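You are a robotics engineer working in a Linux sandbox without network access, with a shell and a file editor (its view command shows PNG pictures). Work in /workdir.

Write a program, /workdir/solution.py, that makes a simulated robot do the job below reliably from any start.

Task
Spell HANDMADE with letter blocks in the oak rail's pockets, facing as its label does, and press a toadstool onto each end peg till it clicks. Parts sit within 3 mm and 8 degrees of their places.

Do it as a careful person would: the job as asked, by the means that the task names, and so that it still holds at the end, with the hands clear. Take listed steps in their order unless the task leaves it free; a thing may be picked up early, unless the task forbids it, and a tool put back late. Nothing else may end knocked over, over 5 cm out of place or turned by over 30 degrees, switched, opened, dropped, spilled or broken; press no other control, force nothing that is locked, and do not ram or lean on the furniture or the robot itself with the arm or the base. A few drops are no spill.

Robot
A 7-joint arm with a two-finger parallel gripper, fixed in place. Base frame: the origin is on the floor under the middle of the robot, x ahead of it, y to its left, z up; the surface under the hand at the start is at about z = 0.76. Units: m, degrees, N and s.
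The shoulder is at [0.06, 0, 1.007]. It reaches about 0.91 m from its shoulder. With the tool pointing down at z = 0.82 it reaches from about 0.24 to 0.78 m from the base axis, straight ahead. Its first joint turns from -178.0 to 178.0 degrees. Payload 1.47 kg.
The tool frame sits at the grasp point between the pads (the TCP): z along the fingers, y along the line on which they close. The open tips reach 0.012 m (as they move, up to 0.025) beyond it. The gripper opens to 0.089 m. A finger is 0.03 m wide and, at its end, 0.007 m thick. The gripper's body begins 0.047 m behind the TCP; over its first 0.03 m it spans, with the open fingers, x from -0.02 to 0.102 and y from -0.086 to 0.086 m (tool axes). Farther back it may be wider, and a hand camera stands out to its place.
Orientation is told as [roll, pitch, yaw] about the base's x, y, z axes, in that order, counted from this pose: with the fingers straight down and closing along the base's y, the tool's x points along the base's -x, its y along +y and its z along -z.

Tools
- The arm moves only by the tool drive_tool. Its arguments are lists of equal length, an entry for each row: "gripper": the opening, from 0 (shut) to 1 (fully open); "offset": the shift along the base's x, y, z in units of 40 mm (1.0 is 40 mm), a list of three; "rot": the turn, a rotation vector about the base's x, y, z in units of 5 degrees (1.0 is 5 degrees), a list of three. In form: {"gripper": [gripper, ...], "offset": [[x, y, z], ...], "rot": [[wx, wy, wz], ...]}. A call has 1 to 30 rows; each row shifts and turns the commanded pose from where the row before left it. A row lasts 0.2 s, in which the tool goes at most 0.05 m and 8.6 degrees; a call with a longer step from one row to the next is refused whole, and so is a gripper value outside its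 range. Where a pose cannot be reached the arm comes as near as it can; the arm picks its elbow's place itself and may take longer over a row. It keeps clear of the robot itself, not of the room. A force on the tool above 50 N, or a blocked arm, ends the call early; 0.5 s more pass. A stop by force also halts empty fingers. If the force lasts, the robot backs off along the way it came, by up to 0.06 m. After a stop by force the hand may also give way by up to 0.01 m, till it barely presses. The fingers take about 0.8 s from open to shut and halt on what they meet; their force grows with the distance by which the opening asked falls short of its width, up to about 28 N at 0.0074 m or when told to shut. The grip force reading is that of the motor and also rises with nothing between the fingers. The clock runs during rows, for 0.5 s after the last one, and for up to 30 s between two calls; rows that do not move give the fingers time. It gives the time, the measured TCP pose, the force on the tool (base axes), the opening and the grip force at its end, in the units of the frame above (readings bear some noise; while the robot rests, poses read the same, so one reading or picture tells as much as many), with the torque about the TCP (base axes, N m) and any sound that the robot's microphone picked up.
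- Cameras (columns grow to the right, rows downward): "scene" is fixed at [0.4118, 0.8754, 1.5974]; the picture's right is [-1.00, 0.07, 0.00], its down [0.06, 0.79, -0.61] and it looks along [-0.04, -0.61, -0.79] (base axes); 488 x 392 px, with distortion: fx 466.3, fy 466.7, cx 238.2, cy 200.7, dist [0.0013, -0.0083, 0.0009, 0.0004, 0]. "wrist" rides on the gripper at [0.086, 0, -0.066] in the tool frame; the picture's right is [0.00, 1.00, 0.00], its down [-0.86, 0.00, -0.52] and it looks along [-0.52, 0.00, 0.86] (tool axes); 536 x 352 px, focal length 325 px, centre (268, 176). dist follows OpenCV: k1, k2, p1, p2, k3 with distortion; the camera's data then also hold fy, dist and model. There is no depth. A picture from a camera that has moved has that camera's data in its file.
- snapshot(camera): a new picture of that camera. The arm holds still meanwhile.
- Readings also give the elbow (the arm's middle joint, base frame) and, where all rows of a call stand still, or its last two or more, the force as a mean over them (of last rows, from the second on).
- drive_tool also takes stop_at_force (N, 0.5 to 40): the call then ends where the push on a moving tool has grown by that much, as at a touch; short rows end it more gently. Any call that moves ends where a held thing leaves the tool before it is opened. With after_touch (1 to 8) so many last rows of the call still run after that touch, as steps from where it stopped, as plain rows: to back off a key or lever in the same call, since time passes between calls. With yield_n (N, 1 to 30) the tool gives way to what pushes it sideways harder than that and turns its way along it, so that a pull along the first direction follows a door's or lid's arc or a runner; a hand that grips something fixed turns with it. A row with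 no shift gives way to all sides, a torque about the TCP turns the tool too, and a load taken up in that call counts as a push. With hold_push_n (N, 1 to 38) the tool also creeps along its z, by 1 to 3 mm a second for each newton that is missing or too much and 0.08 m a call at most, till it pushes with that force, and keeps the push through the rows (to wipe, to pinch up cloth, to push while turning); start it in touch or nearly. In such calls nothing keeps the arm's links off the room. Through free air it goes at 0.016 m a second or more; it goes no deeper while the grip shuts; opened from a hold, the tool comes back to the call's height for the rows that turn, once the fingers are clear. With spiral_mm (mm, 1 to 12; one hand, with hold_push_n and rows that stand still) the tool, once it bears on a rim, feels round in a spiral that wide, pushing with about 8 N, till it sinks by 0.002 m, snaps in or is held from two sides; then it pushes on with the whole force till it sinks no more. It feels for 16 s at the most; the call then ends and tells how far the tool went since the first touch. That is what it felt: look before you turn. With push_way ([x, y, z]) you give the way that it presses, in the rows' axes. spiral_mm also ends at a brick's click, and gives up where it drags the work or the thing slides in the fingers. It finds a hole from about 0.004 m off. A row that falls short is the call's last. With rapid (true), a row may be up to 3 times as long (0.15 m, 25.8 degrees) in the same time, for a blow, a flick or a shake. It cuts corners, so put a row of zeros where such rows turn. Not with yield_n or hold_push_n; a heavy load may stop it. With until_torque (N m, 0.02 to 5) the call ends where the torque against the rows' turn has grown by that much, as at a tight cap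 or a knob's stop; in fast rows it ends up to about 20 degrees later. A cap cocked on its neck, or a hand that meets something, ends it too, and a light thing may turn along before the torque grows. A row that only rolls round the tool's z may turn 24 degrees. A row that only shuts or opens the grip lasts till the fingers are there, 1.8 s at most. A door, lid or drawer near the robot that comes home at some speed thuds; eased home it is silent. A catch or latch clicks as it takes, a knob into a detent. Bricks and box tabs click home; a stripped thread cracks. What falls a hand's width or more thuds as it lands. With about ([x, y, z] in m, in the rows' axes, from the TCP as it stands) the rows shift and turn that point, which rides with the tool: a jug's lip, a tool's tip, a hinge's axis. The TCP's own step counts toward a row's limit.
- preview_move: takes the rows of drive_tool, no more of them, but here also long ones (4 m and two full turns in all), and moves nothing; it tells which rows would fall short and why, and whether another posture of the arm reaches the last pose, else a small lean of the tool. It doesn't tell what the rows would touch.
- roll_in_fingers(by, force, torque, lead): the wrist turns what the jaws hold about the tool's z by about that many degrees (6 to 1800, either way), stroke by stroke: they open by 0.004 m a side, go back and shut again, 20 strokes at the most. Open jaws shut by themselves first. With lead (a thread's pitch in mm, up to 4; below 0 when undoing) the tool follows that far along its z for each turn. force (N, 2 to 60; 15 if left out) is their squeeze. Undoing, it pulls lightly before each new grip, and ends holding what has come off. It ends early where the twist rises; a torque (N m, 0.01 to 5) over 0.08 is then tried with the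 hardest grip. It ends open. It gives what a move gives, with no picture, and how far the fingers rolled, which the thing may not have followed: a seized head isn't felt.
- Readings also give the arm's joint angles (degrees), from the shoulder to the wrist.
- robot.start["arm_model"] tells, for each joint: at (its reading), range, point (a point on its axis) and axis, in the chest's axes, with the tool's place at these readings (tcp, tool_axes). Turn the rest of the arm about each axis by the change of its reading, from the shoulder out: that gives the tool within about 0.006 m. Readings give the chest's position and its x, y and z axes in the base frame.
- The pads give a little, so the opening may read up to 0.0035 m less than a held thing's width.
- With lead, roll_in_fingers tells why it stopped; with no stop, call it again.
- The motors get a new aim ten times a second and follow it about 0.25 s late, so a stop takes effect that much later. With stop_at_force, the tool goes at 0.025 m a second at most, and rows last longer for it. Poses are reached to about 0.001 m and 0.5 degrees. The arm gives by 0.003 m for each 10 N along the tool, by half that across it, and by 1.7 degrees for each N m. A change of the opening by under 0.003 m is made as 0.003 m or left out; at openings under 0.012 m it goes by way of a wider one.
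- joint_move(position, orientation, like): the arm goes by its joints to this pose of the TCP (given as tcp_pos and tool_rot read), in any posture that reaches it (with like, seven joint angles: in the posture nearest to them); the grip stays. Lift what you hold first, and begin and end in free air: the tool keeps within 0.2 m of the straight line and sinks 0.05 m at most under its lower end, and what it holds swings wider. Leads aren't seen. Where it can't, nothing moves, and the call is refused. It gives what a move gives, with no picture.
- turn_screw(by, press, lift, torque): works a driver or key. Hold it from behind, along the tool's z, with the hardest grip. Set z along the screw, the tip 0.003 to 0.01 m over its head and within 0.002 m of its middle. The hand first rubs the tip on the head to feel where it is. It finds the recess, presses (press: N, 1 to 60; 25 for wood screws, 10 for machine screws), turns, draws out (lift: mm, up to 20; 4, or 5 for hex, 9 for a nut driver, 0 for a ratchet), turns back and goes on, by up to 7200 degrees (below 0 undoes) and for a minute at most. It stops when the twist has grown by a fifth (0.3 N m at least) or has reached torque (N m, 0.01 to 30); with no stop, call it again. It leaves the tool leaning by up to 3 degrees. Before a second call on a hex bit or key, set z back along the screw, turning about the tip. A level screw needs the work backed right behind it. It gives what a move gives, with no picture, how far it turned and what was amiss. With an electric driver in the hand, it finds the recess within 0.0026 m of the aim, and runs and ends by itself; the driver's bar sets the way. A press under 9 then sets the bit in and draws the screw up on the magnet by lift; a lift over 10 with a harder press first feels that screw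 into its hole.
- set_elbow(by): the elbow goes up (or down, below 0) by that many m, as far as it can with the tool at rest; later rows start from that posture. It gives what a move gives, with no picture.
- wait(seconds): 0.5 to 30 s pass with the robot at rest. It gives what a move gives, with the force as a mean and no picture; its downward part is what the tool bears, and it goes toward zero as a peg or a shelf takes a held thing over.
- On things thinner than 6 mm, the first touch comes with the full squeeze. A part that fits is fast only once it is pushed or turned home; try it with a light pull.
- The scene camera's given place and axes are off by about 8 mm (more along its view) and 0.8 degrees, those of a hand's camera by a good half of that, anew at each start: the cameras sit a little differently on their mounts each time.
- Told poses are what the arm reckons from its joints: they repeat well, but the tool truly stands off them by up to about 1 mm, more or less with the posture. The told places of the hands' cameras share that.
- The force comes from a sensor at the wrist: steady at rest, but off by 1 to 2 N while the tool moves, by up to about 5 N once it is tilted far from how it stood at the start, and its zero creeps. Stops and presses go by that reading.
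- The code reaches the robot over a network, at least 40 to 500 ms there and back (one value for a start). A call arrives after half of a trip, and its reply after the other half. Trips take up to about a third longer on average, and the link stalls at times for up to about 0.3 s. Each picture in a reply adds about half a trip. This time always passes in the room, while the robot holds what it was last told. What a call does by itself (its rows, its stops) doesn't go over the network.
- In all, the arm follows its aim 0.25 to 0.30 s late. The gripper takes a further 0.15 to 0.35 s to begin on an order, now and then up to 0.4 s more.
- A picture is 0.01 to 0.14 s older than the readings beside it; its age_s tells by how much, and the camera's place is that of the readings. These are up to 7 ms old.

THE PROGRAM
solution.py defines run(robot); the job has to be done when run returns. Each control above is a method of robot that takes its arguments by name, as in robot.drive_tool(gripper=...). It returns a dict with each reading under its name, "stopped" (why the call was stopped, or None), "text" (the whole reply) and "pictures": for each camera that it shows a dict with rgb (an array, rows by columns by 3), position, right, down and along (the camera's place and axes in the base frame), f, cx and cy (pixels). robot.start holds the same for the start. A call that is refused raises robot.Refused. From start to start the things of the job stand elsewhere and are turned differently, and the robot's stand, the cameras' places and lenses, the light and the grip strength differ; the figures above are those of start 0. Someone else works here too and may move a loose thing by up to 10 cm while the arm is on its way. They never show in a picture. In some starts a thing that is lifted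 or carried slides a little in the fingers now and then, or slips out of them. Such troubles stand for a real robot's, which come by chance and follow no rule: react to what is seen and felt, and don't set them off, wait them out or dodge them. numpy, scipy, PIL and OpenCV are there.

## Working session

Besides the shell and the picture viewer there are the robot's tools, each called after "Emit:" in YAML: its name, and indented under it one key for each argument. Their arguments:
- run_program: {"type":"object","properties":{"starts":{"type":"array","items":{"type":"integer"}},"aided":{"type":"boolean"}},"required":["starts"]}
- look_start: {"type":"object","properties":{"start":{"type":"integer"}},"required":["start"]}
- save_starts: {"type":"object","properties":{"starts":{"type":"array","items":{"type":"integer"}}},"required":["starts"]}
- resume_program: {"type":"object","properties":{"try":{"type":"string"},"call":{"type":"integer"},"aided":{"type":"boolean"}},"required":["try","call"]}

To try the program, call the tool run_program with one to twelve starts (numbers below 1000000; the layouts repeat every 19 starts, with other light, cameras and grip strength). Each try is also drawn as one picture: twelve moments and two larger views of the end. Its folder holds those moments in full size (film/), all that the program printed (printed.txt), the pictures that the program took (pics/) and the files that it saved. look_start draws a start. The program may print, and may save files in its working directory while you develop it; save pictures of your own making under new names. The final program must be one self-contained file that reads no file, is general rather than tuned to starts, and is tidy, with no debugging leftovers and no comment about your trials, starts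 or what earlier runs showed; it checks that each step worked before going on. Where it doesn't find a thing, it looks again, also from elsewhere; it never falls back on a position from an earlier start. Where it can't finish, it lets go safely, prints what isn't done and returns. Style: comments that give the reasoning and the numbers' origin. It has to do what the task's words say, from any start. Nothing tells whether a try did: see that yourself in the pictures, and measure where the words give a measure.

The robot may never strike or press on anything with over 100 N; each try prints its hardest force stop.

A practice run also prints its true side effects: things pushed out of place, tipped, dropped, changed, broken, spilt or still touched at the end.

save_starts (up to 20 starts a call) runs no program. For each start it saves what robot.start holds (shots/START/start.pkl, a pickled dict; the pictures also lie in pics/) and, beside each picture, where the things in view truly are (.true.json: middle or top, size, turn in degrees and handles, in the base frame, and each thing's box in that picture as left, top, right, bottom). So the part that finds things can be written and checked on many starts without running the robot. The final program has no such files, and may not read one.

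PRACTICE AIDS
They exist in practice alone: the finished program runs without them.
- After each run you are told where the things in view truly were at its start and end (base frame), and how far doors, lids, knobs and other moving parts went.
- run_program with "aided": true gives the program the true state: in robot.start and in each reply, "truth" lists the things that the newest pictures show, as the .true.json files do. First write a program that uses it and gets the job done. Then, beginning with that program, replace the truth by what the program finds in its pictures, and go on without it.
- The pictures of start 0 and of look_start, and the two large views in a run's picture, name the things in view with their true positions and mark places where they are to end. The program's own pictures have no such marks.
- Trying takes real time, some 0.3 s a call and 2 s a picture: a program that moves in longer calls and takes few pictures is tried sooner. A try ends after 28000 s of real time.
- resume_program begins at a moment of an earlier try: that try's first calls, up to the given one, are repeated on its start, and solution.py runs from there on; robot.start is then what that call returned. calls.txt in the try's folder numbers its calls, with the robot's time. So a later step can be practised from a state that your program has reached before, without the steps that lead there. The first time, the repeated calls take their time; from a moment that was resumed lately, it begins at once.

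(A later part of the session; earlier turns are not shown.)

```bash
cd /workdir && ls && wc -l src/*.py && cat src/h_job.py
```

```text
build.sh
chk.py
clean.py
dev_tail.py
edit.py
exp2.py
exp3.py
exp_survey.py
explib.py
geo.py
good_010.py
lib.py
montage.py
mp.py
pics
runs
shots
show.py
solution.py
src
start0
t1.py
t10.py
t11.py
t12.py
t13.py
t2.py
t3.py
t4.py
t5.py
t6.py
t7.py
t8.py
t9.py
v
   92 src/a2_models.py
   51 src/a3_paints.py
   74 src/a_head.py
  133 src/b_arm.py
  201 src/c_view.py
  139 src/d_rail.py
  254 src/e_parts.py
  207 src/f_scene.py
  171 src/g_plan.py
  405 src/h_job.py
 1727 total
# ---------------------------------------------------------------- the job

# Survey views as (x, y in the rail's frame, bearing against the rail, pitch, distance). The far ones
# overlap along the rail and beyond its ends; the near ones, from three sides, calibrate the camera.
SURVEY = [(0.40, -0.04, 0, 28, 0.34), (0.14, 0, 0, 31, 0.19), (0.07, -0.04, 0, 28, 0.36), (-0.12, 0, 0, 31, 0.19),
          (-0.25, -0.04, 0, 28, 0.36), (0, -0.035, 50, 40, 0.26), (0.14, 0, -90, 25, 0.24),
          (0.20, -0.04, 180, 28, 0.36), (-0.08, -0.04, 180, 28, 0.36), (-0.14, 0, 180, 31, 0.19),
          (-0.38, -0.02, 180, 28, 0.34)]
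TRIES = 7            # for each place: turning a block that stands on its head takes three of them
TOUCH = 3.5          # N: just over the 2 N by which the force reading is off while the tool moves
TILT = (6.0, 9.5)    # degrees along and across a block: each lifts the next bottom corner by 3.6 mm


class Trouble(Exception):
    """A step didn't work out; the part is looked for and tried again."""


class Job:
    def __init__(self, robot):
        self.robot = robot
        self.arm = Arm(robot)
        self.scene = Scene(self.arm)
        self.planner = Planner(self.arm, self.scene)

    # ------------------------------------------------------------ moving and looking

    def move(self, *frames, **options):
        """A move that is meant to touch nothing."""
        stopped = self.arm.go(*frames, **options)
        self.check_hold()
        if stopped:
            raise Trouble(stopped)

    def feel(self, *frames, force=TOUCH, step=0.002):
        """A slow move that ends at a touch; tells whether it did."""
        stopped = self.arm.go(*frames, step=step, stop_at_force=force)
        self.check_hold()
        return bool(stopped)

    def check_hold(self):
        scene = self.scene
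        if scene.held and (self.arm.width < 0.012 or "left" in str(self.arm.reply["stopped"])):
            scene.held.frame = self.arm.tool @ scene.in_hand
            scene.lose(scene.held)
            scene.held = None
            raise Trouble("it slipped out of the fingers")

    def travel(self, goal, opening=None):
        """Up, across over everything, and down to the goal."""
        loaded = self.scene.held is not None
        here = self.arm.tool
        way = [self.planner.raised(here, loaded), self.planner.raised(goal, loaded), goal]
        way = [b for a, b in zip([here] + way, way) if not np.allclose(a, b)]
        self.move(*way, opening=opening, step=0.03 if loaded else ROW_SHIFT)

    def go_to_see(self, target, bearings, pitch, distance):
        """Bring the camera to the nearest pose in reach from which it sees the target like this."""
        outward = rot_z(heading(target - self.arm.shoulder))
        options = []
        for bearing, swing, tip, lean in itertools.product(bearings, (0, 15, -15, 30, -30), (0, 10, -10), range(0, 41, 10)):
            tool = camera_aim(np.zeros(3), bearing + swing, pitch + tip, distance)
            tool = shifted(pose(turn(outward @ [0, -lean, 0])) @ tool, target)
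            tool = self.planner.raised(tool, self.scene.held is not None)
            if self.arm.reaches(tool, 0.015):
                way = abs(self.arm.polar(tool) - self.arm.polar(self.arm.tool))[5] / 30
                options.append((abs(swing) + abs(tip) + 0.8 * lean + way, tool))
        if not options:
            return False
        self.travel(min(options, key=lambda option: option[0])[1], None if self.scene.held else FULL_OPENING)
        return True

    def see(self, target, bearings, pitch, distance):
        return self.scene.look() if self.go_to_see(target, bearings, pitch, distance) else None

    def survey_views(self, rail, stations):
        for x, y, bearing, pitch, distance in stations:
            if self.go_to_see(apply(rail, [x, y, 0]), [heading(rail[:3, 0]) + bearing], pitch, distance):
                yield self.scene.picture()

    def rough_rail(self):
        """The rail to within a few centimetres, its -y side toward the robot."""
        level = self.scene.table + RAIL[2]
        score, rail = search_rail(View(self.robot.snapshot(camera="scene")["pictures"]["scene"]), level)
        for bearing in (60, 20, -20, -60, 100, -100):
            if score > 0.55:
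                return rail if apply(inverse(rail), self.arm.shoulder)[1] < 0 else rail @ pose(rot_z(180))
            if self.go_to_see(rot_z(bearing) @ [0.6, 0, level], [bearing], 30, 0.4):
                score, rail = search_rail(self.scene.picture(), level)
        raise Trouble("the rail wasn't found")

    def survey(self):
        """Find the rail, the camera's mount, the label's side and the parts."""
        scene, rail = self.scene, self.rough_rail()
        for view in self.survey_views(rail, [(0, 0, 0, 28, 0.36)]):
            _, rail = match_rail(view, rail, 0.07, np.arange(-6, 6.1, 1.0), 0.002, margin=0.007)
        views = list(self.survey_views(rail, SURVEY))
        rail, mount, used = calibrate(views, count_pockets(views, rail))
        if used < 4:
            raise Trouble("the rail wasn't seen well enough")
        scene.mount, scene.table = mount, rail[2, 3] - RAIL[2]
        scene.rail = rail = self.label_side(views, rail)
        for view in views:
            scene.follow_parts(view)

    def label_side(self, views, rail):
        """The rail's frame with the label on its -y side."""
        contrasts = [label_contrast(views, rail, -1), None]
        if contrasts[0] is None or contrasts[0] < 0.15:
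            more = list(self.survey_views(rail, [(0, -0.035, 90, 45, 0.26), (0, 0.035, -90, 45, 0.26)]))
            contrasts = [label_contrast(views + more, rail, side) for side in (-1, 1)]
        front, back = (0.15 if contrast is None else contrast for contrast in contrasts)
        return rail if front >= back else rail @ pose(rot_z(180))

    def find_rail_again(self):
        scene = self.scene
        views = list(self.survey_views(scene.rail, [(0.08, 0, 0, 25, 0.33), (-0.08, 0, 180, 25, 0.33)]))
        in_hand = solids(scene.held.kind, scene.held.frame) if scene.held else []
        guesses = [scene.rail] + [match_rail(view, scene.rail, 0.14, np.arange(-45, 45.1, 1.5), 0.003, in_hand)[1] for view in views]
        fits = [scene.fit_rail(views, guess @ pose(place=[x, 0, 0]), (7, 5, 3, 2))
                for guess in guesses for x in (0, POCKET_X[1] - POCKET_X[0], POCKET_X[0] - POCKET_X[1])]
        rail, share, _ = max(fits, key=lambda f: f[1])
        if share < 0.5:
            raise Trouble("the rail wasn't found again")
        scene.move_rail(rail)
        scene.rail_lost = False

    def search(self, kind):
        """Look for a missing part: where it was last seen, then over the table and farther afield."""
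        scene, examined = self.scene, []
        near = scene.last_seen.get(kind)
        stations = []
        if near is not None:
            x, y, _ = apply(inverse(scene.rail), near)
            stations = [(x, y, 0, 20, 0.3), (x, y, 180, 20, 0.3), (x, y, 90, 20, 0.38)]
        stations += SURVEY + [(x, y, 90, 25, 0.34) for y, way in ((-0.16, 1), (0.18, -1)) for x in way * np.array([-0.45, -0.15, 0.15, 0.45])]
        for view in self.survey_views(scene.rail, stations):
            scene.follow_parts(view)
            patches = list(paint_patches(view, kind, scene.table, scene.solids()))
            for place in sorted(patches, key=lambda p: norm(p - (view.place if near is None else near))):
                if scene.lacks(kind) and all(norm(place - other) > 0.035 for other in examined):
                    examined.append(place)
                    self.examine(kind, place)
            if not scene.lacks(kind):
                return

    def examine(self, kind, place):
        """Two near pictures from different sides give a part's pose, however it lies."""
        outward, views = heading(place - self.arm.shoulder), []
        for bearing in (outward - 55, outward + 55):
            view = self.see(place, [bearing], 30, 0.21)
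            views += [view] if view else []
            if not self.scene.lacks(kind):
                return
        if views:
            self.scene.identify(kind, views, place)

    def learn_facing(self, part):
        """H and N look alike from both sides on top, and a lying block may hide a letter: see its other faces."""
        sides = [heading(part.frame[:3, k]) for k in (1, 2) if abs(part.frame[2, k]) < 0.8]
        for bearings in [[side, side + 180] for side in sides] + [[side + turned] for side in sides for turned in (20, 200)]:
            if not part.facing_known and part in self.scene.parts:
                self.see(part.frame[:3, 3], bearings, 45, 0.2)
        if part not in self.scene.parts:
            raise Trouble("it isn't where it was")

    # ------------------------------------------------------------ handling

    def pick(self, part, plan):
        scene, planned = self.scene, part.frame
        self.travel(backed(planned @ plan.hold, HOVER), plan.opening)
        scene.look()
        change = inverse(planned) @ part.frame
        if part not in scene.parts or norm(change[:3, 3]) > 0.008 or norm(turn_of(change[:3, :3])) > 15:
            raise Trouble("it isn't as it was last seen")
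        tool = part.frame @ plan.hold
        if self.planner.room(tool, plan.width, plan.opening, scene.obstacles(part)) < 0.0005:
            raise Trouble("there is no room for the fingers")
        if not self.feel(backed(tool, HOVER - 0.01), tool, step=0.005):
            self.arm.grip(0)
            if abs(self.arm.width - plan.width + 0.001) < 0.003 and scene.take(part):
                part.slot = None
                return self.move(self.planner.raised(self.arm.tool, True), step=0.015)
            scene.held = None
            self.arm.grip(plan.opening)
        self.move(backed(self.arm.tool, HOVER))
        scene.look()
        raise Trouble("the fingers didn't close on it as they should")

    def holding(self, frame):
        """The tool's pose that brings the held part to this one."""
        return frame @ inverse(self.scene.in_hand)

    def release(self, goal, slot=None):
        """Open, draw back, and see whether the part still stands at its goal."""
        scene, part = self.scene, self.scene.held
        place = inverse(scene.rail) @ goal
        scene.held, part.frame, part.distance = None, goal, np.inf
        self.arm.grip(self.arm.width + 0.013)
        self.move(backed(self.arm.tool, HOVER), step=0.015)
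        view = scene.picture()
        scene.follow_rail(view)
        goal = goal if slot is None else scene.rail @ place
        frame, share, _ = fit_part([view], part.kind, goal, ON_TABLE, (7, 5, 3, 2), scene.obstacles(part))
        # Touch has shown it to be home. Had it come up again onto the rim, it would seem 7 mm off.
        if share < 0.45 or (slot is not None and norm((frame - goal)[:3, 3]) > 0.0045):
            scene.lose(part)
            raise Trouble("it doesn't stand as it should")
        part.frame, part.slot = frame if slot is None else goal, slot
        part.read(view, scene.obstacles(part))

    def come_over(self, place, height):
        """Bring the held part to just over a pose, given as a function since rail and hold get measured anew."""
        self.travel(self.planner.raised(self.holding(place(height)), True))
        self.scene.look()
        if self.scene.rail_lost:
            self.find_rail_again()
            self.travel(self.planner.raised(self.holding(place(height)), True))
            self.scene.look()
        if self.feel(self.holding(place(height + 0.02)), self.holding(place(height)), step=0.005):
            raise Trouble("something is in the way")
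        self.scene.look()
        if self.scene.rail_lost:
            raise Trouble("the rail isn't where it was")

    def set_down(self, plan):
        self.come_over(lambda height: shifted(plan.goal, UP * height), 0.008)
        self.feel(self.holding(shifted(plan.goal, UP * -0.004)))
        self.release(plan.goal)

    def insert(self, plan):
        """Set a block into its pocket, one bottom corner first.

        The pocket leaves 0.8 mm on each side, about what the arm misses by. Tilted, the block has
        over 2 mm to spare; its corner then finds the pocket's, and it is stood up there."""
        scene, part = self.scene, self.scene.held

        def tilted(signs, tilt, outward, height):
            seat = scene.rail @ SLOTS[plan.slot][1]
            corner = np.array([*signs, -1]) * BLOCK / 2
            axes = rot_y(signs[0] * tilt * TILT[0]) @ rot_x(-signs[1] * tilt * TILT[1])
            return seat @ pose(axes, corner - axes @ corner + [*(signs * outward), POCKET[2] + height])

        def merit(signs):
            tool = self.holding(tilted(signs, 1, 0, -0.003))
            room = self.planner.room(tool, plan.width, plan.width, scene.obstacles(part))
            return min(room, 0.004) * 100 + min(self.arm.slack(tool)[1], 0.06) * 5 - lean_of(tool) / 100

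        signs = max((np.array(s) for s in itertools.product((-1, 1), repeat=2)), key=merit)
        inward = np.array([-0.002, -0.0015])
        self.come_over(lambda height: tilted(signs, 1, inward, height), 0.008)
        for _ in range(3):
            # The corner dips in by 3.4 mm before the raised edges touch the rim.
            self.move(self.holding(tilted(signs, 1, inward, 0.004)), step=0.002)
            self.feel(self.holding(tilted(signs, 1, inward, -0.006)), step=0.0012)
            depth = max(scene.foot_height() + 0.0006, -0.004)
            # 1.4 mm is the play and a little more: the arm or the loose rail gives by the rest.
            way = [tilted(signs, tilt, 0.0014, depth) for tilt in np.linspace(1, 0, 6)]
            self.move(*map(self.holding, way), step=0.0015)
            self.feel(*(self.holding(tilted(signs, 0, 0.0003, h)) for h in (depth - 0.002, -POCKET[2] - 0.004)), force=6)
            if scene.foot_height() < min(depth - 0.005, 0.004 - POCKET[2]):
                return self.release(scene.rail @ SLOTS[plan.slot][1], plan.slot)
            if scene.foot_height() > depth - 0.003:
                scene.foot_touches(0)
            self.move(shifted(self.arm.tool, UP * (0.008 - scene.foot_height())), step=0.004)
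            self.move(self.holding(tilted(signs, 1, inward, 0.008)), step=0.004)
            scene.look()
        raise Trouble("it didn't go into its pocket")

    def press_on(self, plan):
        """Feel a toadstool onto its peg and press it home."""
        scene, yawed = self.scene, plan.goal[:3, :3]

        def over_peg(height, offset=(0, 0)):
            return pose(yawed, apply(scene.rail @ SLOTS[plan.slot][1], [*offset, height]))

        self.come_over(over_peg, PEG_HEIGHT + 0.007)
        part, clicks = scene.held, self.arm.clicks
        # The peg's chamfer takes up 1 mm, so tries 1.5 mm apart leave no gaps.
        for k, offset in enumerate(np.r_[[[0, 0]] * 2, lathe([(0.0015, 0)], 6)[:, :2], lathe([(0.003, 0)], 12)[:, :2]]):
            self.move(self.holding(over_peg(PEG_HEIGHT + 0.003, offset)), step=0.002)
            self.feel(self.holding(over_peg(-0.004, offset)), force=5, step=0.0015)
            if scene.foot_height() < PEG_HEIGHT / 2:
                break
            scene.foot_touches(PEG_HEIGHT)
            self.move(shifted(self.arm.tool, UP * 0.006), step=0.003)
            if k == 0:
                scene.look()
        else:
            raise Trouble("it didn't find its peg")
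        part.clicked = self.arm.clicks > clicks or self.press()
        self.release(over_peg(0), plan.slot)

    def press(self):
        """Push down till a click is heard, and let off again; tells whether it was.

        The arm gives, so each step of 2.5 mm adds 4 to 8 N. Push fits take 24 N at the most, and
        one that is nearly home has 2 mm to go: beyond that the cap is sliding in the fingers."""
        arm, clicks, level, steps = self.arm, self.arm.clicks, self.arm.tool[2, 3], 0
        while arm.clicks == clicks and arm.push < 30 and level - arm.tool[2, 3] < 0.006 and steps < 12:
            steps += 1
            arm.nudge(UP * -0.0025)
        arm.nudge(UP * 0.0025 * (steps - 1))
        return arm.clicks > clicks

    def press_on_top(self, part):
        """Shut fingers can push harder than a grip on the cap holds."""
        top = apply(part.frame, [0, 0, TOP_Z])
        outward = rot_z(heading(top - self.arm.shoulder))
        leaned = (outward @ rot_y(-lean) @ rot_z(-90) @ DOWN for lean in range(0, 31, 5))
        tools = (pose(axes, top - axes[:, 2] * fingertip(0)) for axes in leaned)
        tool = next((t for t in tools if self.arm.reaches(self.planner.raised(t, False))), None)
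        if tool is None:
            raise Trouble("it is out of reach")
        self.travel(shifted(tool, UP * 0.015), 0)
        part.clicked = self.feel(shifted(tool, UP * -0.006)) and self.press()
        self.move(shifted(self.arm.tool, UP * 0.02))

    def put_back(self):
        """Be rid of a held part without dropping it."""
        for _ in range(3):
            try:
                plan = self.scene.held and self.planner.way_back()
                if plan:
                    self.set_down(plan)
            except Trouble:
                continue
        if self.scene.held:
            self.arm.go(shifted(self.arm.tool, UP * (self.scene.table - self.arm.tool[2, 3])), step=0.004, stop_at_force=TOUCH)
            self.scene.lose(self.scene.held)
            self.scene.held = None
            self.arm.grip(self.arm.width + 0.013)
            self.arm.go(backed(self.arm.tool, HOVER), step=0.015)

    # ------------------------------------------------------------ the whole

    def done(self, slot):
        part = self.scene.seated(slot)
        return part is not None and (part.kind != TOADSTOOL or part.clicked)

    def fill(self, slot):
        """One try at a place; a part that can't go there at once is first put where it can."""
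        kind, scene = SLOTS[slot][0], self.scene
        if scene.rail_lost:
            self.find_rail_again()
        if scene.seated(slot):
            return self.press_on_top(scene.seated(slot))
        if scene.lacks(kind):
            self.search(kind)
        if not scene.loose(kind):
            raise Trouble("none was found")
        # Of two alike, the nearer one; a part that lies on the rail is thus cleared first.
        place = (scene.rail @ SLOTS[slot][1])[:3, 3]
        for part in sorted(scene.loose(kind), key=lambda p: norm(p.frame[:3, 3] - place) - (p.frame[2, 3] > place[2] - 0.01)):
            self.learn_facing(part)
            plan = (part.facing_known and self.planner.direct(part, slot)) or self.planner.detour(part)
            if plan:
                self.pick(part, plan)
                place_it = self.set_down if plan.slot is None else self.press_on if kind == TOADSTOOL else self.insert
                return place_it(plan)
        raise Trouble("no grasp was found")

    def inspect(self):
        """Read the sign from the label's side; what is missing or faces away is to be done again."""
        scene = self.scene
        for x in (0.12, -0.12):
            self.see(apply(scene.rail, [x, 0, 0.02]), [heading(scene.rail[:3, 1])], 45, 0.24)
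            if scene.rail_lost:
                self.find_rail_again()
        for part in scene.parts:
            if part.slot is not None and part.kind != TOADSTOOL and part.frame[:3, 1] @ scene.rail[:3, 1] < 0:
                part.slot = None

    def work(self):
        for _ in range(3):
            if self.scene.rail is None:
                self.attempt("rail", self.survey)
        for _ in range(3 if self.scene.rail is not None else 0):
            for slot, (kind, _) in enumerate(SLOTS):
                for _ in range(TRIES):
                    if not self.done(slot):
                        self.attempt(kind, self.fill, slot)
            self.attempt("sign", self.inspect)
            if all(map(self.done, range(len(SLOTS)))):
                break

    def attempt(self, what, step, *arguments):
        try:
            step(*arguments)
        except (Trouble, self.robot.Refused) as trouble:
            print(f"{what}: {trouble}")
            self.put_back()

    def finish(self):
        self.put_back()
        self.arm.go(self.planner.raised(self.arm.tool, True))
        left = [f"{kind} (place {slot + 1})" for slot, (kind, _) in enumerate(SLOTS) if not self.done(slot)]
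        print("Not done: " + ", ".join(left) if left else "HANDMADE is spelt and both toadstools have clicked home.")


def run(robot):
    job = Job(robot)
    try:
        job.work()
    finally:
        job.finish()
```

```bash
cd /workdir && cat src/a_head.py src/a2_models.py src/b_arm.py src/f_scene.py
```

```text
import collections
import functools
import itertools

import cv2
import numpy as np
from scipy.spatial.transform import Rotation

# ---------------------------------------------------------------- geometry helpers

UP = np.array([0.0, 0.0, 1.0])
DOWN = np.diag([-1.0, 1.0, -1.0])   # tool axes at roll = pitch = yaw = 0


def turn(vector):
    """Rotation matrix of a rotation vector given in degrees."""
    return cv2.Rodrigues(np.radians(np.asarray(vector, float)))[0]


def turn_of(matrix):
    return Rotation.from_matrix(matrix).as_rotvec(degrees=True)


def rot_x(angle):
    return turn([angle, 0, 0])


def rot_y(angle):
    return turn([0, angle, 0])


def rot_z(angle):
    return turn([0, 0, angle])


def pose(axes=np.eye(3), place=(0, 0, 0)):
    matrix = np.eye(4)
    matrix[:3, :3], matrix[:3, 3] = axes, place
    return matrix


def inverse(frame):
    return pose(frame[:3, :3].T, -frame[:3, :3].T @ frame[:3, 3])


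def apply(frame, points):
    return np.asarray(points, float) @ frame[:3, :3].T + frame[:3, 3]


def shifted(frame, by):
    return pose(frame[:3, :3], frame[:3, 3] + by)


def norm(vector):
    return float(np.linalg.norm(vector))


def unit(vectors):
    return vectors / np.maximum(np.linalg.norm(vectors, axis=-1, keepdims=True), 1e-12)


def heading(vector):
    return float(np.degrees(np.arctan2(vector[1], vector[0])))


def angle_between(a, b):
    return float(np.degrees(np.arccos(np.clip(unit(a) @ unit(b), -1, 1))))


def levelling(axis, goal):
    """The shortest turn that takes one direction into another."""
    return turn(unit(np.cross(axis, goal)) * angle_between(axis, goal))


# ---------------------------------------------------------------- the things of the job
# Sizes are in metres and are the parts' own, measured from close-up pictures.

WORD = "HANDMADE"
TOADSTOOL = "toadstool"
TABLE_Z = 0.76                               # from the task; the survey refines it

# Rail frame: middle of its top face, x in reading direction, the label on the -y side.
RAIL = np.array([0.46, 0.07, 0.04])
POCKET = np.array([0.0356, 0.0236, 0.012])
POCKET_X = (np.arange(8) - 3.5) * 0.044
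PEG_X, PEG_HEIGHT = (-0.203, 0.203), 0.011

# Block frame: its middle, z up, the front letter on the -y face. Edges are eased by about 1 mm.
BLOCK = np.array([0.034, 0.022, 0.05])
CORNERS = np.array(list(itertools.product((-1, 1), repeat=3)))
BLOCK_HULL = np.concatenate([CORNERS * (BLOCK / 2 - 0.0009 * (1 - axis)) for axis in np.eye(3)])

# Toadstool frame: half way up its axis. The cap is a short drum, from its rim up to its dome.
CAP_RADIUS, FOOT_RADIUS, NECK_RADIUS, TOADSTOOL_HEIGHT = 0.019, 0.0113, 0.0096, 0.047
RIM_Z, DOME_Z, TOP_Z = 0.001, 0.0062, 0.0232


def lathe(profile, count=32):
    angles = np.linspace(0, 2 * np.pi, count, endpoint=False)
    return np.array([[r * np.cos(a), r * np.sin(a), z] for r, z in profile for a in angles])


CAP_PROFILE = [(CAP_RADIUS, RIM_Z)] + [(CAP_RADIUS * np.cos(a), DOME_Z + (TOP_Z - DOME_Z) * np.sin(a))
                                       for a in np.radians([0, 12, 24, 36, 48, 60, 72, 86])]
CAP_HULL = lathe(CAP_PROFILE)
STEM_HULL = lathe([(FOOT_RADIUS - 0.0008, -TOADSTOOL_HEIGHT / 2), (FOOT_RADIUS, 0.0008 - TOADSTOOL_HEIGHT / 2),
                   (NECK_RADIUS, RIM_Z)])


def block_skin():
    """Points spread over the painted surface, and for each its outward normal times its area."""
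    cells = (np.arange(6) + 0.5) / 6 - 0.5
    spots = list(itertools.product(range(3), (-1, 1), cells, cells))
    return (np.array([np.roll([side / 2, u, v], axis) * BLOCK for axis, side, u, v in spots]),
            np.array([np.roll([side, 0, 0], axis) * BLOCK.prod() / BLOCK[axis] / 36 for axis, side, _, _ in spots]))


def lathe_skin(profile):
    rings = lathe(profile, 20).reshape(-1, 20, 3)
    a, b = rings[:-1], rings[1:]
    c, d = np.roll(a, -1, axis=1), np.roll(b, -1, axis=1)
    return ((a + b + c + d) / 4).reshape(-1, 3), (np.cross(d - a, b - c) / 2).reshape(-1, 3)


SKINS = collections.defaultdict(block_skin, {
    TOADSTOOL: lathe_skin([(NECK_RADIUS, RIM_Z)] + CAP_PROFILE),
    "stem": lathe_skin([(0, -TOADSTOOL_HEIGHT / 2), *zip(np.linspace(FOOT_RADIUS, NECK_RADIUS, 5),
                                                         np.linspace(-TOADSTOOL_HEIGHT / 2, RIM_Z, 5))])})


def box(low, high, frame=np.eye(4)):
    """A solid as (frame at its middle, half sizes)."""
    low, high = np.minimum(low, high), np.maximum(low, high)
    return frame @ pose(place=(low + high) / 2), (high - low) / 2


def rail_box(rail):
    return box([-RAIL[0] / 2, -RAIL[1] / 2, -RAIL[2]], [RAIL[0] / 2, RAIL[1] / 2, 0], rail)


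def solids(kind, frame):
    if kind != TOADSTOOL:
        return [(frame, BLOCK / 2)]
    # Three turned boxes come near enough to the round cap.
    side, top = 0.8 * CAP_RADIUS, TOADSTOOL_HEIGHT / 2
    cap = [box([-side, -side, RIM_Z], [side, side, top - 0.003], frame @ pose(rot_z(a))) for a in (0, 30, 60)]
    return cap + [box([-0.009, -0.009, -top], [0.009, 0.009, top], frame)]


def hull_points(kind):
    return np.concatenate([CAP_HULL, STEM_HULL]) if kind == TOADSTOOL else BLOCK_HULL


def fingertip(opening):
    """How far the tips stand beyond the TCP: they swing on 55 mm links (25 mm shut, 12 mm open)."""
    return 0.0255 - 0.055 + np.sqrt(0.055 ** 2 - (opening / 2 - 0.009) ** 2)


def finger_boxes(opening, tool=np.eye(4)):
    """Tip, shank, knuckle and link of each finger: (thickness, from, to behind the tip)."""
    tip = fingertip(opening)
    steps = ((0.007, 0, 0.018), (0.0125, 0.018, 0.040), (0.021, 0.040, 0.055), (0.04, 0.055, 0.09))
    return [box([-0.015, side * opening / 2, tip - far], [0.015, side * (opening / 2 + thick), tip - near], tool)
            for side in (-1, 1) for thick, near, far in steps]


# ---------------------------------------------------------------- the arm

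FULL_OPENING = 0.089
CAMERA = np.array([0.086, 0, -0.066])   # its place on the tool; it looks 31.2 degrees off the fingers
ROW_SHIFT, ROW_TURN = 0.045, 8.0   # a little under the limits of a row (0.05 m, 8.6 degrees)


class Arm:
    """Moves the tool, and knows where it can go."""

    def __init__(self, robot):
        self.robot = robot
        self.reply = robot.start
        self.opening = FULL_OPENING
        self.clicks = 0
        # Link lengths from the arm's own model: points 1, 3, 5 are shoulder, elbow and wrist.
        model = robot.start["arm_model"]
        points, last_axis = np.array(model["point"]), np.array(model["axis"][6])
        self.shoulder = points[1] + robot.start["chest position"]
        self.stretch = norm(points[3] - points[1]) + norm(points[5] - points[3])
        hand = np.array(model["tcp"]) - points[5]
        self.hand_length = abs(hand @ last_axis)
        self.hand_offset = norm(np.cross(hand, last_axis))

    @property
    def tool(self):
        axes = Rotation.from_euler("xyz", self.reply["tool_rot"], degrees=True).as_matrix()
        return pose(axes @ DOWN, self.reply["tcp_pos"])

    @property
    def width(self):
        return self.reply["gripper_width"]

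    @property
    def push(self):
        return norm(self.reply["wrist_force"])

    def polar(self, frame):
        """A pose as radius, bearing, height, lean (2) and twist about the shoulder's axis.

        The last joint has its stops where the twist is 0 or -360, so paths that are
        straight in these numbers neither cross the stops nor cut in toward the base."""
        offset = frame[:3, 3] - self.shoulder
        bearing = heading(offset)
        axes = rot_z(-bearing) @ frame[:3, :3]
        lean = levelling(-UP, axes[:, 2])
        twist = heading((lean.T @ axes @ DOWN)[:, 0]) % 360 - 360
        return np.array([norm(offset[:2]), bearing, frame[2, 3], *turn_of(lean)[:2], twist])

    def from_polar(self, numbers):
        radius, bearing, height, lean_x, lean_y, twist = numbers
        place = self.shoulder * [1, 1, 0] + rot_z(bearing) @ [radius, 0, height]
        return pose(rot_z(bearing) @ turn([lean_x, lean_y, 0]) @ rot_z(twist) @ DOWN, place)

    def slack(self, frame):
        """Distance from the shoulder to the wrist, and how much of the stretch that leaves."""
        along = frame[:3, 2]
        flange = frame[:3, 3] - self.hand_length * along - self.shoulder
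        axial = flange @ along
        span = np.hypot(axial, norm(flange - axial * along) - self.hand_offset)
        return span, self.stretch - span

    def reaches(self, frame, spare=0.008):
        span, left = self.slack(frame)
        radius, _, _, _, _, twist = self.polar(frame)
        return left > spare and span > 0.19 and radius > 0.2 and -338 < twist < -22

    def rows(self, here, frames, step, spin_step=ROW_TURN):
        """Rows that lead from one pose through the others."""
        offsets, turns = [], []
        for goal in frames:
            a, b = self.polar(here), self.polar(goal)
            count = max(1, int(norm(goal[:3, 3] - here[:3, 3]) / step))
            while True:
                way = [here] + [self.from_polar(a + (b - a) * k / count) for k in range(1, count)] + [goal]
                shifts = [q[:3, 3] - p[:3, 3] for p, q in zip(way, way[1:])]
                spins = [turn_of(q[:3, :3] @ p[:3, :3].T) for p, q in zip(way, way[1:])]
                if max(map(norm, shifts)) <= step and max(map(norm, spins)) <= spin_step:
                    break
                count += 1
            offsets += [(shift / 0.04).tolist() for shift in shifts]
            turns += [(spin / 5).tolist() for spin in spins]
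            here = goal
        return offsets, turns

    def drive(self, offsets, turns, **options):
        grip = [float(np.clip(self.opening / FULL_OPENING, 0, 1))] * len(offsets)
        self.reply = self.robot.drive_tool(gripper=grip, offset=offsets, rot=turns, **options)
        self.clicks += "snap" in self.reply["text"] or "click" in self.reply["text"]
        return self.reply["stopped"]

    def go(self, *frames, opening=None, step=ROW_SHIFT, **options):
        """Move through the poses and come to rest; returns None, or why the move ended early.

        Rows count from the pose that was read, so a move also makes up for the last one's error."""
        if opening is not None:
            self.opening = opening
        offsets, turns = (rows + [[0, 0, 0]] for rows in self.rows(self.tool, frames, step))
        for first in range(0, len(offsets), 30):
            stopped = self.drive(offsets[first:first + 30], turns[first:first + 30], **options)
            if stopped:
                return stopped
        return None

    def nudge(self, by):
        """Shift the commanded pose; against something firm, that changes the push instead of the place."""
        self.drive([(by / 4 / 0.04).tolist()] * 4, [[0, 0, 0]] * 4)

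    def grip(self, opening):
        self.opening = opening
        self.drive([[0, 0, 0]], [[0, 0, 0]])

    def could_go(self, *frames):
        """Asks the robot, which also knows its joints' stops and its own body."""
        offsets, turns = self.rows(self.tool, frames, 0.15, 25.0)
        if len(offsets) > 30:
            return False
        try:
            reply = self.robot.preview_move(gripper=[1.0] * len(offsets), offset=offsets, rot=turns)
        except self.robot.Refused:
            return False
        return "row" not in str(reply.get("would fall short"))


def camera_aim(target, bearing, pitch, distance):
    """Tool pose that puts the target in the middle of the wrist picture.

    The camera looks toward `bearing`, `pitch` degrees off straight down."""
    axes = rot_z(bearing) @ DOWN @ rot_y(31.2 - pitch)
    sight = axes @ [-0.518, 0, 0.855]
    return pose(axes, np.asarray(target) - distance * sight - axes @ CAMERA)


# ---------------------------------------------------------------- what is known of the table

# The ten places as (kind, pose in the rail's frame), in the order of the task.
SLOTS = [(letter, pose(place=[x, 0, BLOCK[2] / 2 - POCKET[2]])) for letter, x in zip(WORD, POCKET_X)]
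SLOTS += [(TOADSTOOL, pose(place=[x, 0, TOADSTOOL_HEIGHT / 2])) for x in PEG_X]
MAP_SPAN, MAP_CELL = 1.0, 0.005      # the map of bare cloth, about the robot's base
CLOSE = 0.26                         # from nearer than this a part is over 40 px tall


class Part:
    def __init__(self, kind, frame):
        self.kind, self.frame = kind, frame
        self.slot = None             # its index in SLOTS while it sits there
        self.distance = np.inf       # of the camera that last measured it
        self.readings = np.zeros((len(FLIPS), len(FACES), 2))
        self.clicked = False

    def read(self, view, others):
        """Add what a picture shows of the letters, and turn the frame the way that they speak for."""
        if self.kind != TOADSTOOL:
            self.readings += read_letters(view, self.kind, self.frame, others)
            best = int(letter_evidence(self.readings).argmax())
            # Two flips in a row make the one whose index is the XOR of theirs.
            self.frame, self.readings = self.frame @ FLIPS[best], self.readings[best ^ np.arange(len(FLIPS))]

    @property
    def facing_known(self):
        evidence = letter_evidence(self.readings)
        return self.kind == TOADSTOOL or (evidence[0] > 0.15 and evidence[0] - evidence[1:].max() > 0.3)


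class Scene:
    """The rail and the parts, kept up to date by every picture of the wrist camera."""

    def __init__(self, arm):
        self.arm = arm
        self.mount = np.eye(4)
        self.table = TABLE_Z
        self.rail = None
        self.rail_lost = False
        self.parts = []
        self.last_seen = {}          # by kind: where a part went missing
        self.held = None             # the part in the fingers
        self.in_hand = None          # and its pose in the tool's frame
        self.cloth = np.zeros((2 * round(MAP_SPAN / MAP_CELL) + 1,) * 2, bool)

    def seated(self, slot):
        return next((part for part in self.parts if part.slot == slot), None)

    def loose(self, kind):
        return [part for part in self.parts if part.kind == kind and part.slot is None]

    def lacks(self, kind):
        return sum(part.kind == kind for part in self.parts) < sum(wanted == kind for wanted, _ in SLOTS)

    def lose(self, part):
        self.parts.remove(part)
        self.last_seen[part.kind] = part.frame[:3, 3]

    def solids(self, *without):
        return [solid for part in self.parts if part not in without for solid in solids(part.kind, part.frame)]

    def obstacles(self, *without):
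        return [rail_box(self.rail)] + self.solids(*without)

    def on_cloth(self, points):
        cells = np.round((np.clip(points[..., :2], -MAP_SPAN, MAP_SPAN) + MAP_SPAN) / MAP_CELL).astype(int)
        return self.cloth[cells[..., 1], cells[..., 0]]

    def picture(self):
        picture = self.arm.robot.snapshot(camera="wrist")["pictures"]["wrist"]
        if self.held:
            self.held.frame = self.arm.tool @ self.in_hand
        return View(picture, self.mount, finger_boxes(self.arm.width, self.arm.tool))

    def look(self):
        view = self.picture()
        if self.held:
            self.follow_held(view)
        self.follow_rail(view)
        self.follow_parts(view)
        return view

    def move_rail(self, rail):
        for part in self.parts:
            if part.slot is not None:
                part.frame = rail @ inverse(self.rail) @ part.frame
        self.rail = rail

    def fit_rail(self, views, guess, reaches):
        """Refit the rail by its own edges and by those of the parts that sit in it."""
        seated = [(part, inverse(self.rail) @ part.frame) for part in self.parts if part.slot is not None]
        loose = self.solids(*(part for part, _ in seated))

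        def measure(rail, reach):
            boxes = [solids(part.kind, rail @ place) for part, place in seated]
            edges = [rail_edges(view, rail, reach, sum(boxes, loose)) for view in views]
            for view, (k, (part, place)) in itertools.product(views, enumerate(seated)):
                others = sum(boxes[:k] + boxes[k + 1:], loose + [rail_box(rail)])
                edges += part_edges(view, part.kind, rail @ place, reach, others)
            return edges

        guess = pose(guess[:3, :3], [*guess[:2, 3], self.table + RAIL[2]])
        rail, edges = fit(guess, measure, freedom((3, 3, 0.4), (0.01, 0.01, 0.7)), reaches)
        own = edges[:len(views)]
        return pose(rot_z(heading(rail[:3, 0])), rail[:3, 3]), support(own)[0], sum(len(e.points) for e in own)

    def follow_rail(self, view):
        """The rail lies loose, and the arm's own error differs from pose to pose, so near views refit it."""
        rail, share, visible = self.fit_rail([view], self.rail, (7, 5, 3, 2))
        gap = box_distance(view.place, rail_box(self.rail))
        if visible > 40 and share < 0.4:
            self.rail_lost = True
        elif visible > 20 and share > 0.65 and gap < 0.2:
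            self.move_rail(rail)

    def fit_held(self, view, guess, shifts, turns):
        return fit_part([view], self.held.kind, guess, freedom(shifts, turns), (7, 5, 3, 2), axes=self.arm.tool[:3, :3])

    def take(self, part):
        """Note how the part sits in the fingers while it still stands where it was: its height is known."""
        self.held, self.in_hand = part, inverse(self.arm.tool) @ part.frame
        view = self.picture()
        # The closing jaws have centred and squared it.
        closing = self.in_hand[:3, abs(self.in_hand[1, :3]).argmax()]
        squared = np.eye(3) if part.kind == TOADSTOOL else levelling(closing, np.sign(closing[1]) * np.eye(3)[1])
        guess = self.arm.tool @ pose(squared @ self.in_hand[:3, :3], self.in_hand[:3, 3] * [1, 0, 1])
        part.frame, self.hold_share, _ = self.fit_held(view, guess, (2.5, 1.5, 0.2), (0.2, 0.2, 0.3))
        self.in_hand = inverse(self.arm.tool) @ part.frame
        return cover(view, part.kind, part.frame)[1] > 0.35

    def follow_held(self, view):
        """Measure the held part anew: it may have slid or swung between the pads."""
        part, tool = self.held, self.arm.tool
        slides = itertools.product(np.arange(-0.012, 0.0121, 0.003), np.arange(-0.009, 0.0241, 0.003), range(-24, 25, 8))
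        guesses = [tool @ pose(rot_y(swing) @ self.in_hand[:3, :3], self.in_hand[:3, 3] + [x, 0, z])
                   for x, z, swing in slides]
        fits = [self.fit_held(view, part.frame, (2, 1.5, 0.3), (0.1, 0.3, 0.1))]
        fits += [self.fit_held(view, guess, (2, 1.5, 2), (0.2, 2, 0.3))
                 for guess in [part.frame, *Covering([view], part.kind).best(guesses, 5)]]

        def merit(fitted):
            """Agreeing edges, less about a tenth for each 6 degrees or 6 mm of change along the fingers."""
            change = inverse(tool) @ fitted[0]
            swing = norm(turn_of(change[:3, :3] @ self.in_hand[:3, :3].T))
            return fitted[1] * fitted[2] / (1 + swing / 60 + min(abs(change[2, 3] - self.in_hand[2, 3]), 0.006) / 0.06)

        part.frame, self.hold_share, _ = max(fits, key=merit)
        self.in_hand = inverse(tool) @ part.frame

    def foot_height(self):
        """How far the held part's lowest point is over the rail's top."""
        return apply(self.arm.tool @ self.in_hand, hull_points(self.held.kind))[:, 2].min() - self.rail[2, 3]

    def foot_touches(self, height):
        """A touch tells the held part's distance from the camera better than a picture does."""
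        frame = self.arm.tool @ self.in_hand
        sight = apply(frame, [0, 0, -BLOCK[2] / 2]) - apply(self.arm.tool, CAMERA)
        self.in_hand = inverse(self.arm.tool) @ shifted(frame, sight * (height - self.foot_height()) / sight[2])

    def follow_parts(self, view):
        for part in [p for p in self.parts if p is not self.held]:
            others = self.obstacles(part)
            shown, painted = cover(view, part.kind, part.frame, others)
            distance = norm(part.frame[:3, 3] - view.place)
            if shown < 0.5 or distance > 0.45 or (part.slot is not None and self.rail_lost):
                continue
            frame, share, count = fit_part([view], part.kind, part.frame, ON_TABLE, (6, 4, 3, 2), others)
            if share > GOOD_FIT and count > 25:
                if part.slot is None and (distance < part.distance or (distance < CLOSE and shown > 0.9)):
                    part.frame, part.distance = frame, distance
                part.read(view, others)
            elif painted < 0.25 or (part.slot is None and distance < CLOSE and shown > 0.9 and share < 0.45):
                self.lose(part)
        for kind, frame in standing_parts(view, self.table, self.obstacles()):
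            if all(norm((frame - part.frame)[:3, 3]) > 0.015 for part in self.parts):
                self.add(kind, frame, [view])
        bare = view.paint("cloth") * view.uncovered()
        ahead = view.flatten(bare, pose(place=UP * self.table), [MAP_SPAN] * 2, MAP_CELL) > 0.5
        # Far off the cloth is seen too flatly to be mapped.
        cells = np.arange(len(ahead)) * MAP_CELL - MAP_SPAN
        self.cloth |= ahead & (np.hypot(cells - view.place[0], cells[:, None] - view.place[1]) < 0.45)

    def identify(self, kind, views, place):
        """Add the part of this kind that the pictures show near a place, however it lies."""
        others = self.solids()
        patches = [min(paint_patches(view, kind, self.table, others), key=lambda p: norm(p - place), default=None)
                   for view in views]
        seen = [(view, patch) for view, patch in zip(views, patches) if patch is not None and norm(patch - place) < 0.06]
        if not seen:
            return
        frame, share = any_pose(views, kind, crossing(*zip(*seen)), others, rail_box(self.rail))
        flat = resting(kind, levelled(frame[:3, :3]), frame[:3, 3], self.table)
        if norm((flat - frame)[:3, 3]) < 0.004 and norm(turn_of(flat[:3, :3].T @ frame[:3, :3])) < 7:
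            frame, share, _ = fit_part(views, kind, flat, ON_TABLE, (5, 4, 3, 2), self.obstacles())
        marked = kind != TOADSTOOL or any(dotted(view, frame) for view in views)
        if marked and share > 0.55 and max(cover(view, kind, frame, self.obstacles())[1] for view in views) > 0.45:
            self.add(kind, frame, views)

    def add(self, kind, frame, views):
        part = Part(kind, frame)
        for view in views:
            part.distance = min(part.distance, norm(frame[:3, 3] - view.place))
            part.read(view, self.obstacles())
        self.parts.append(part)
```

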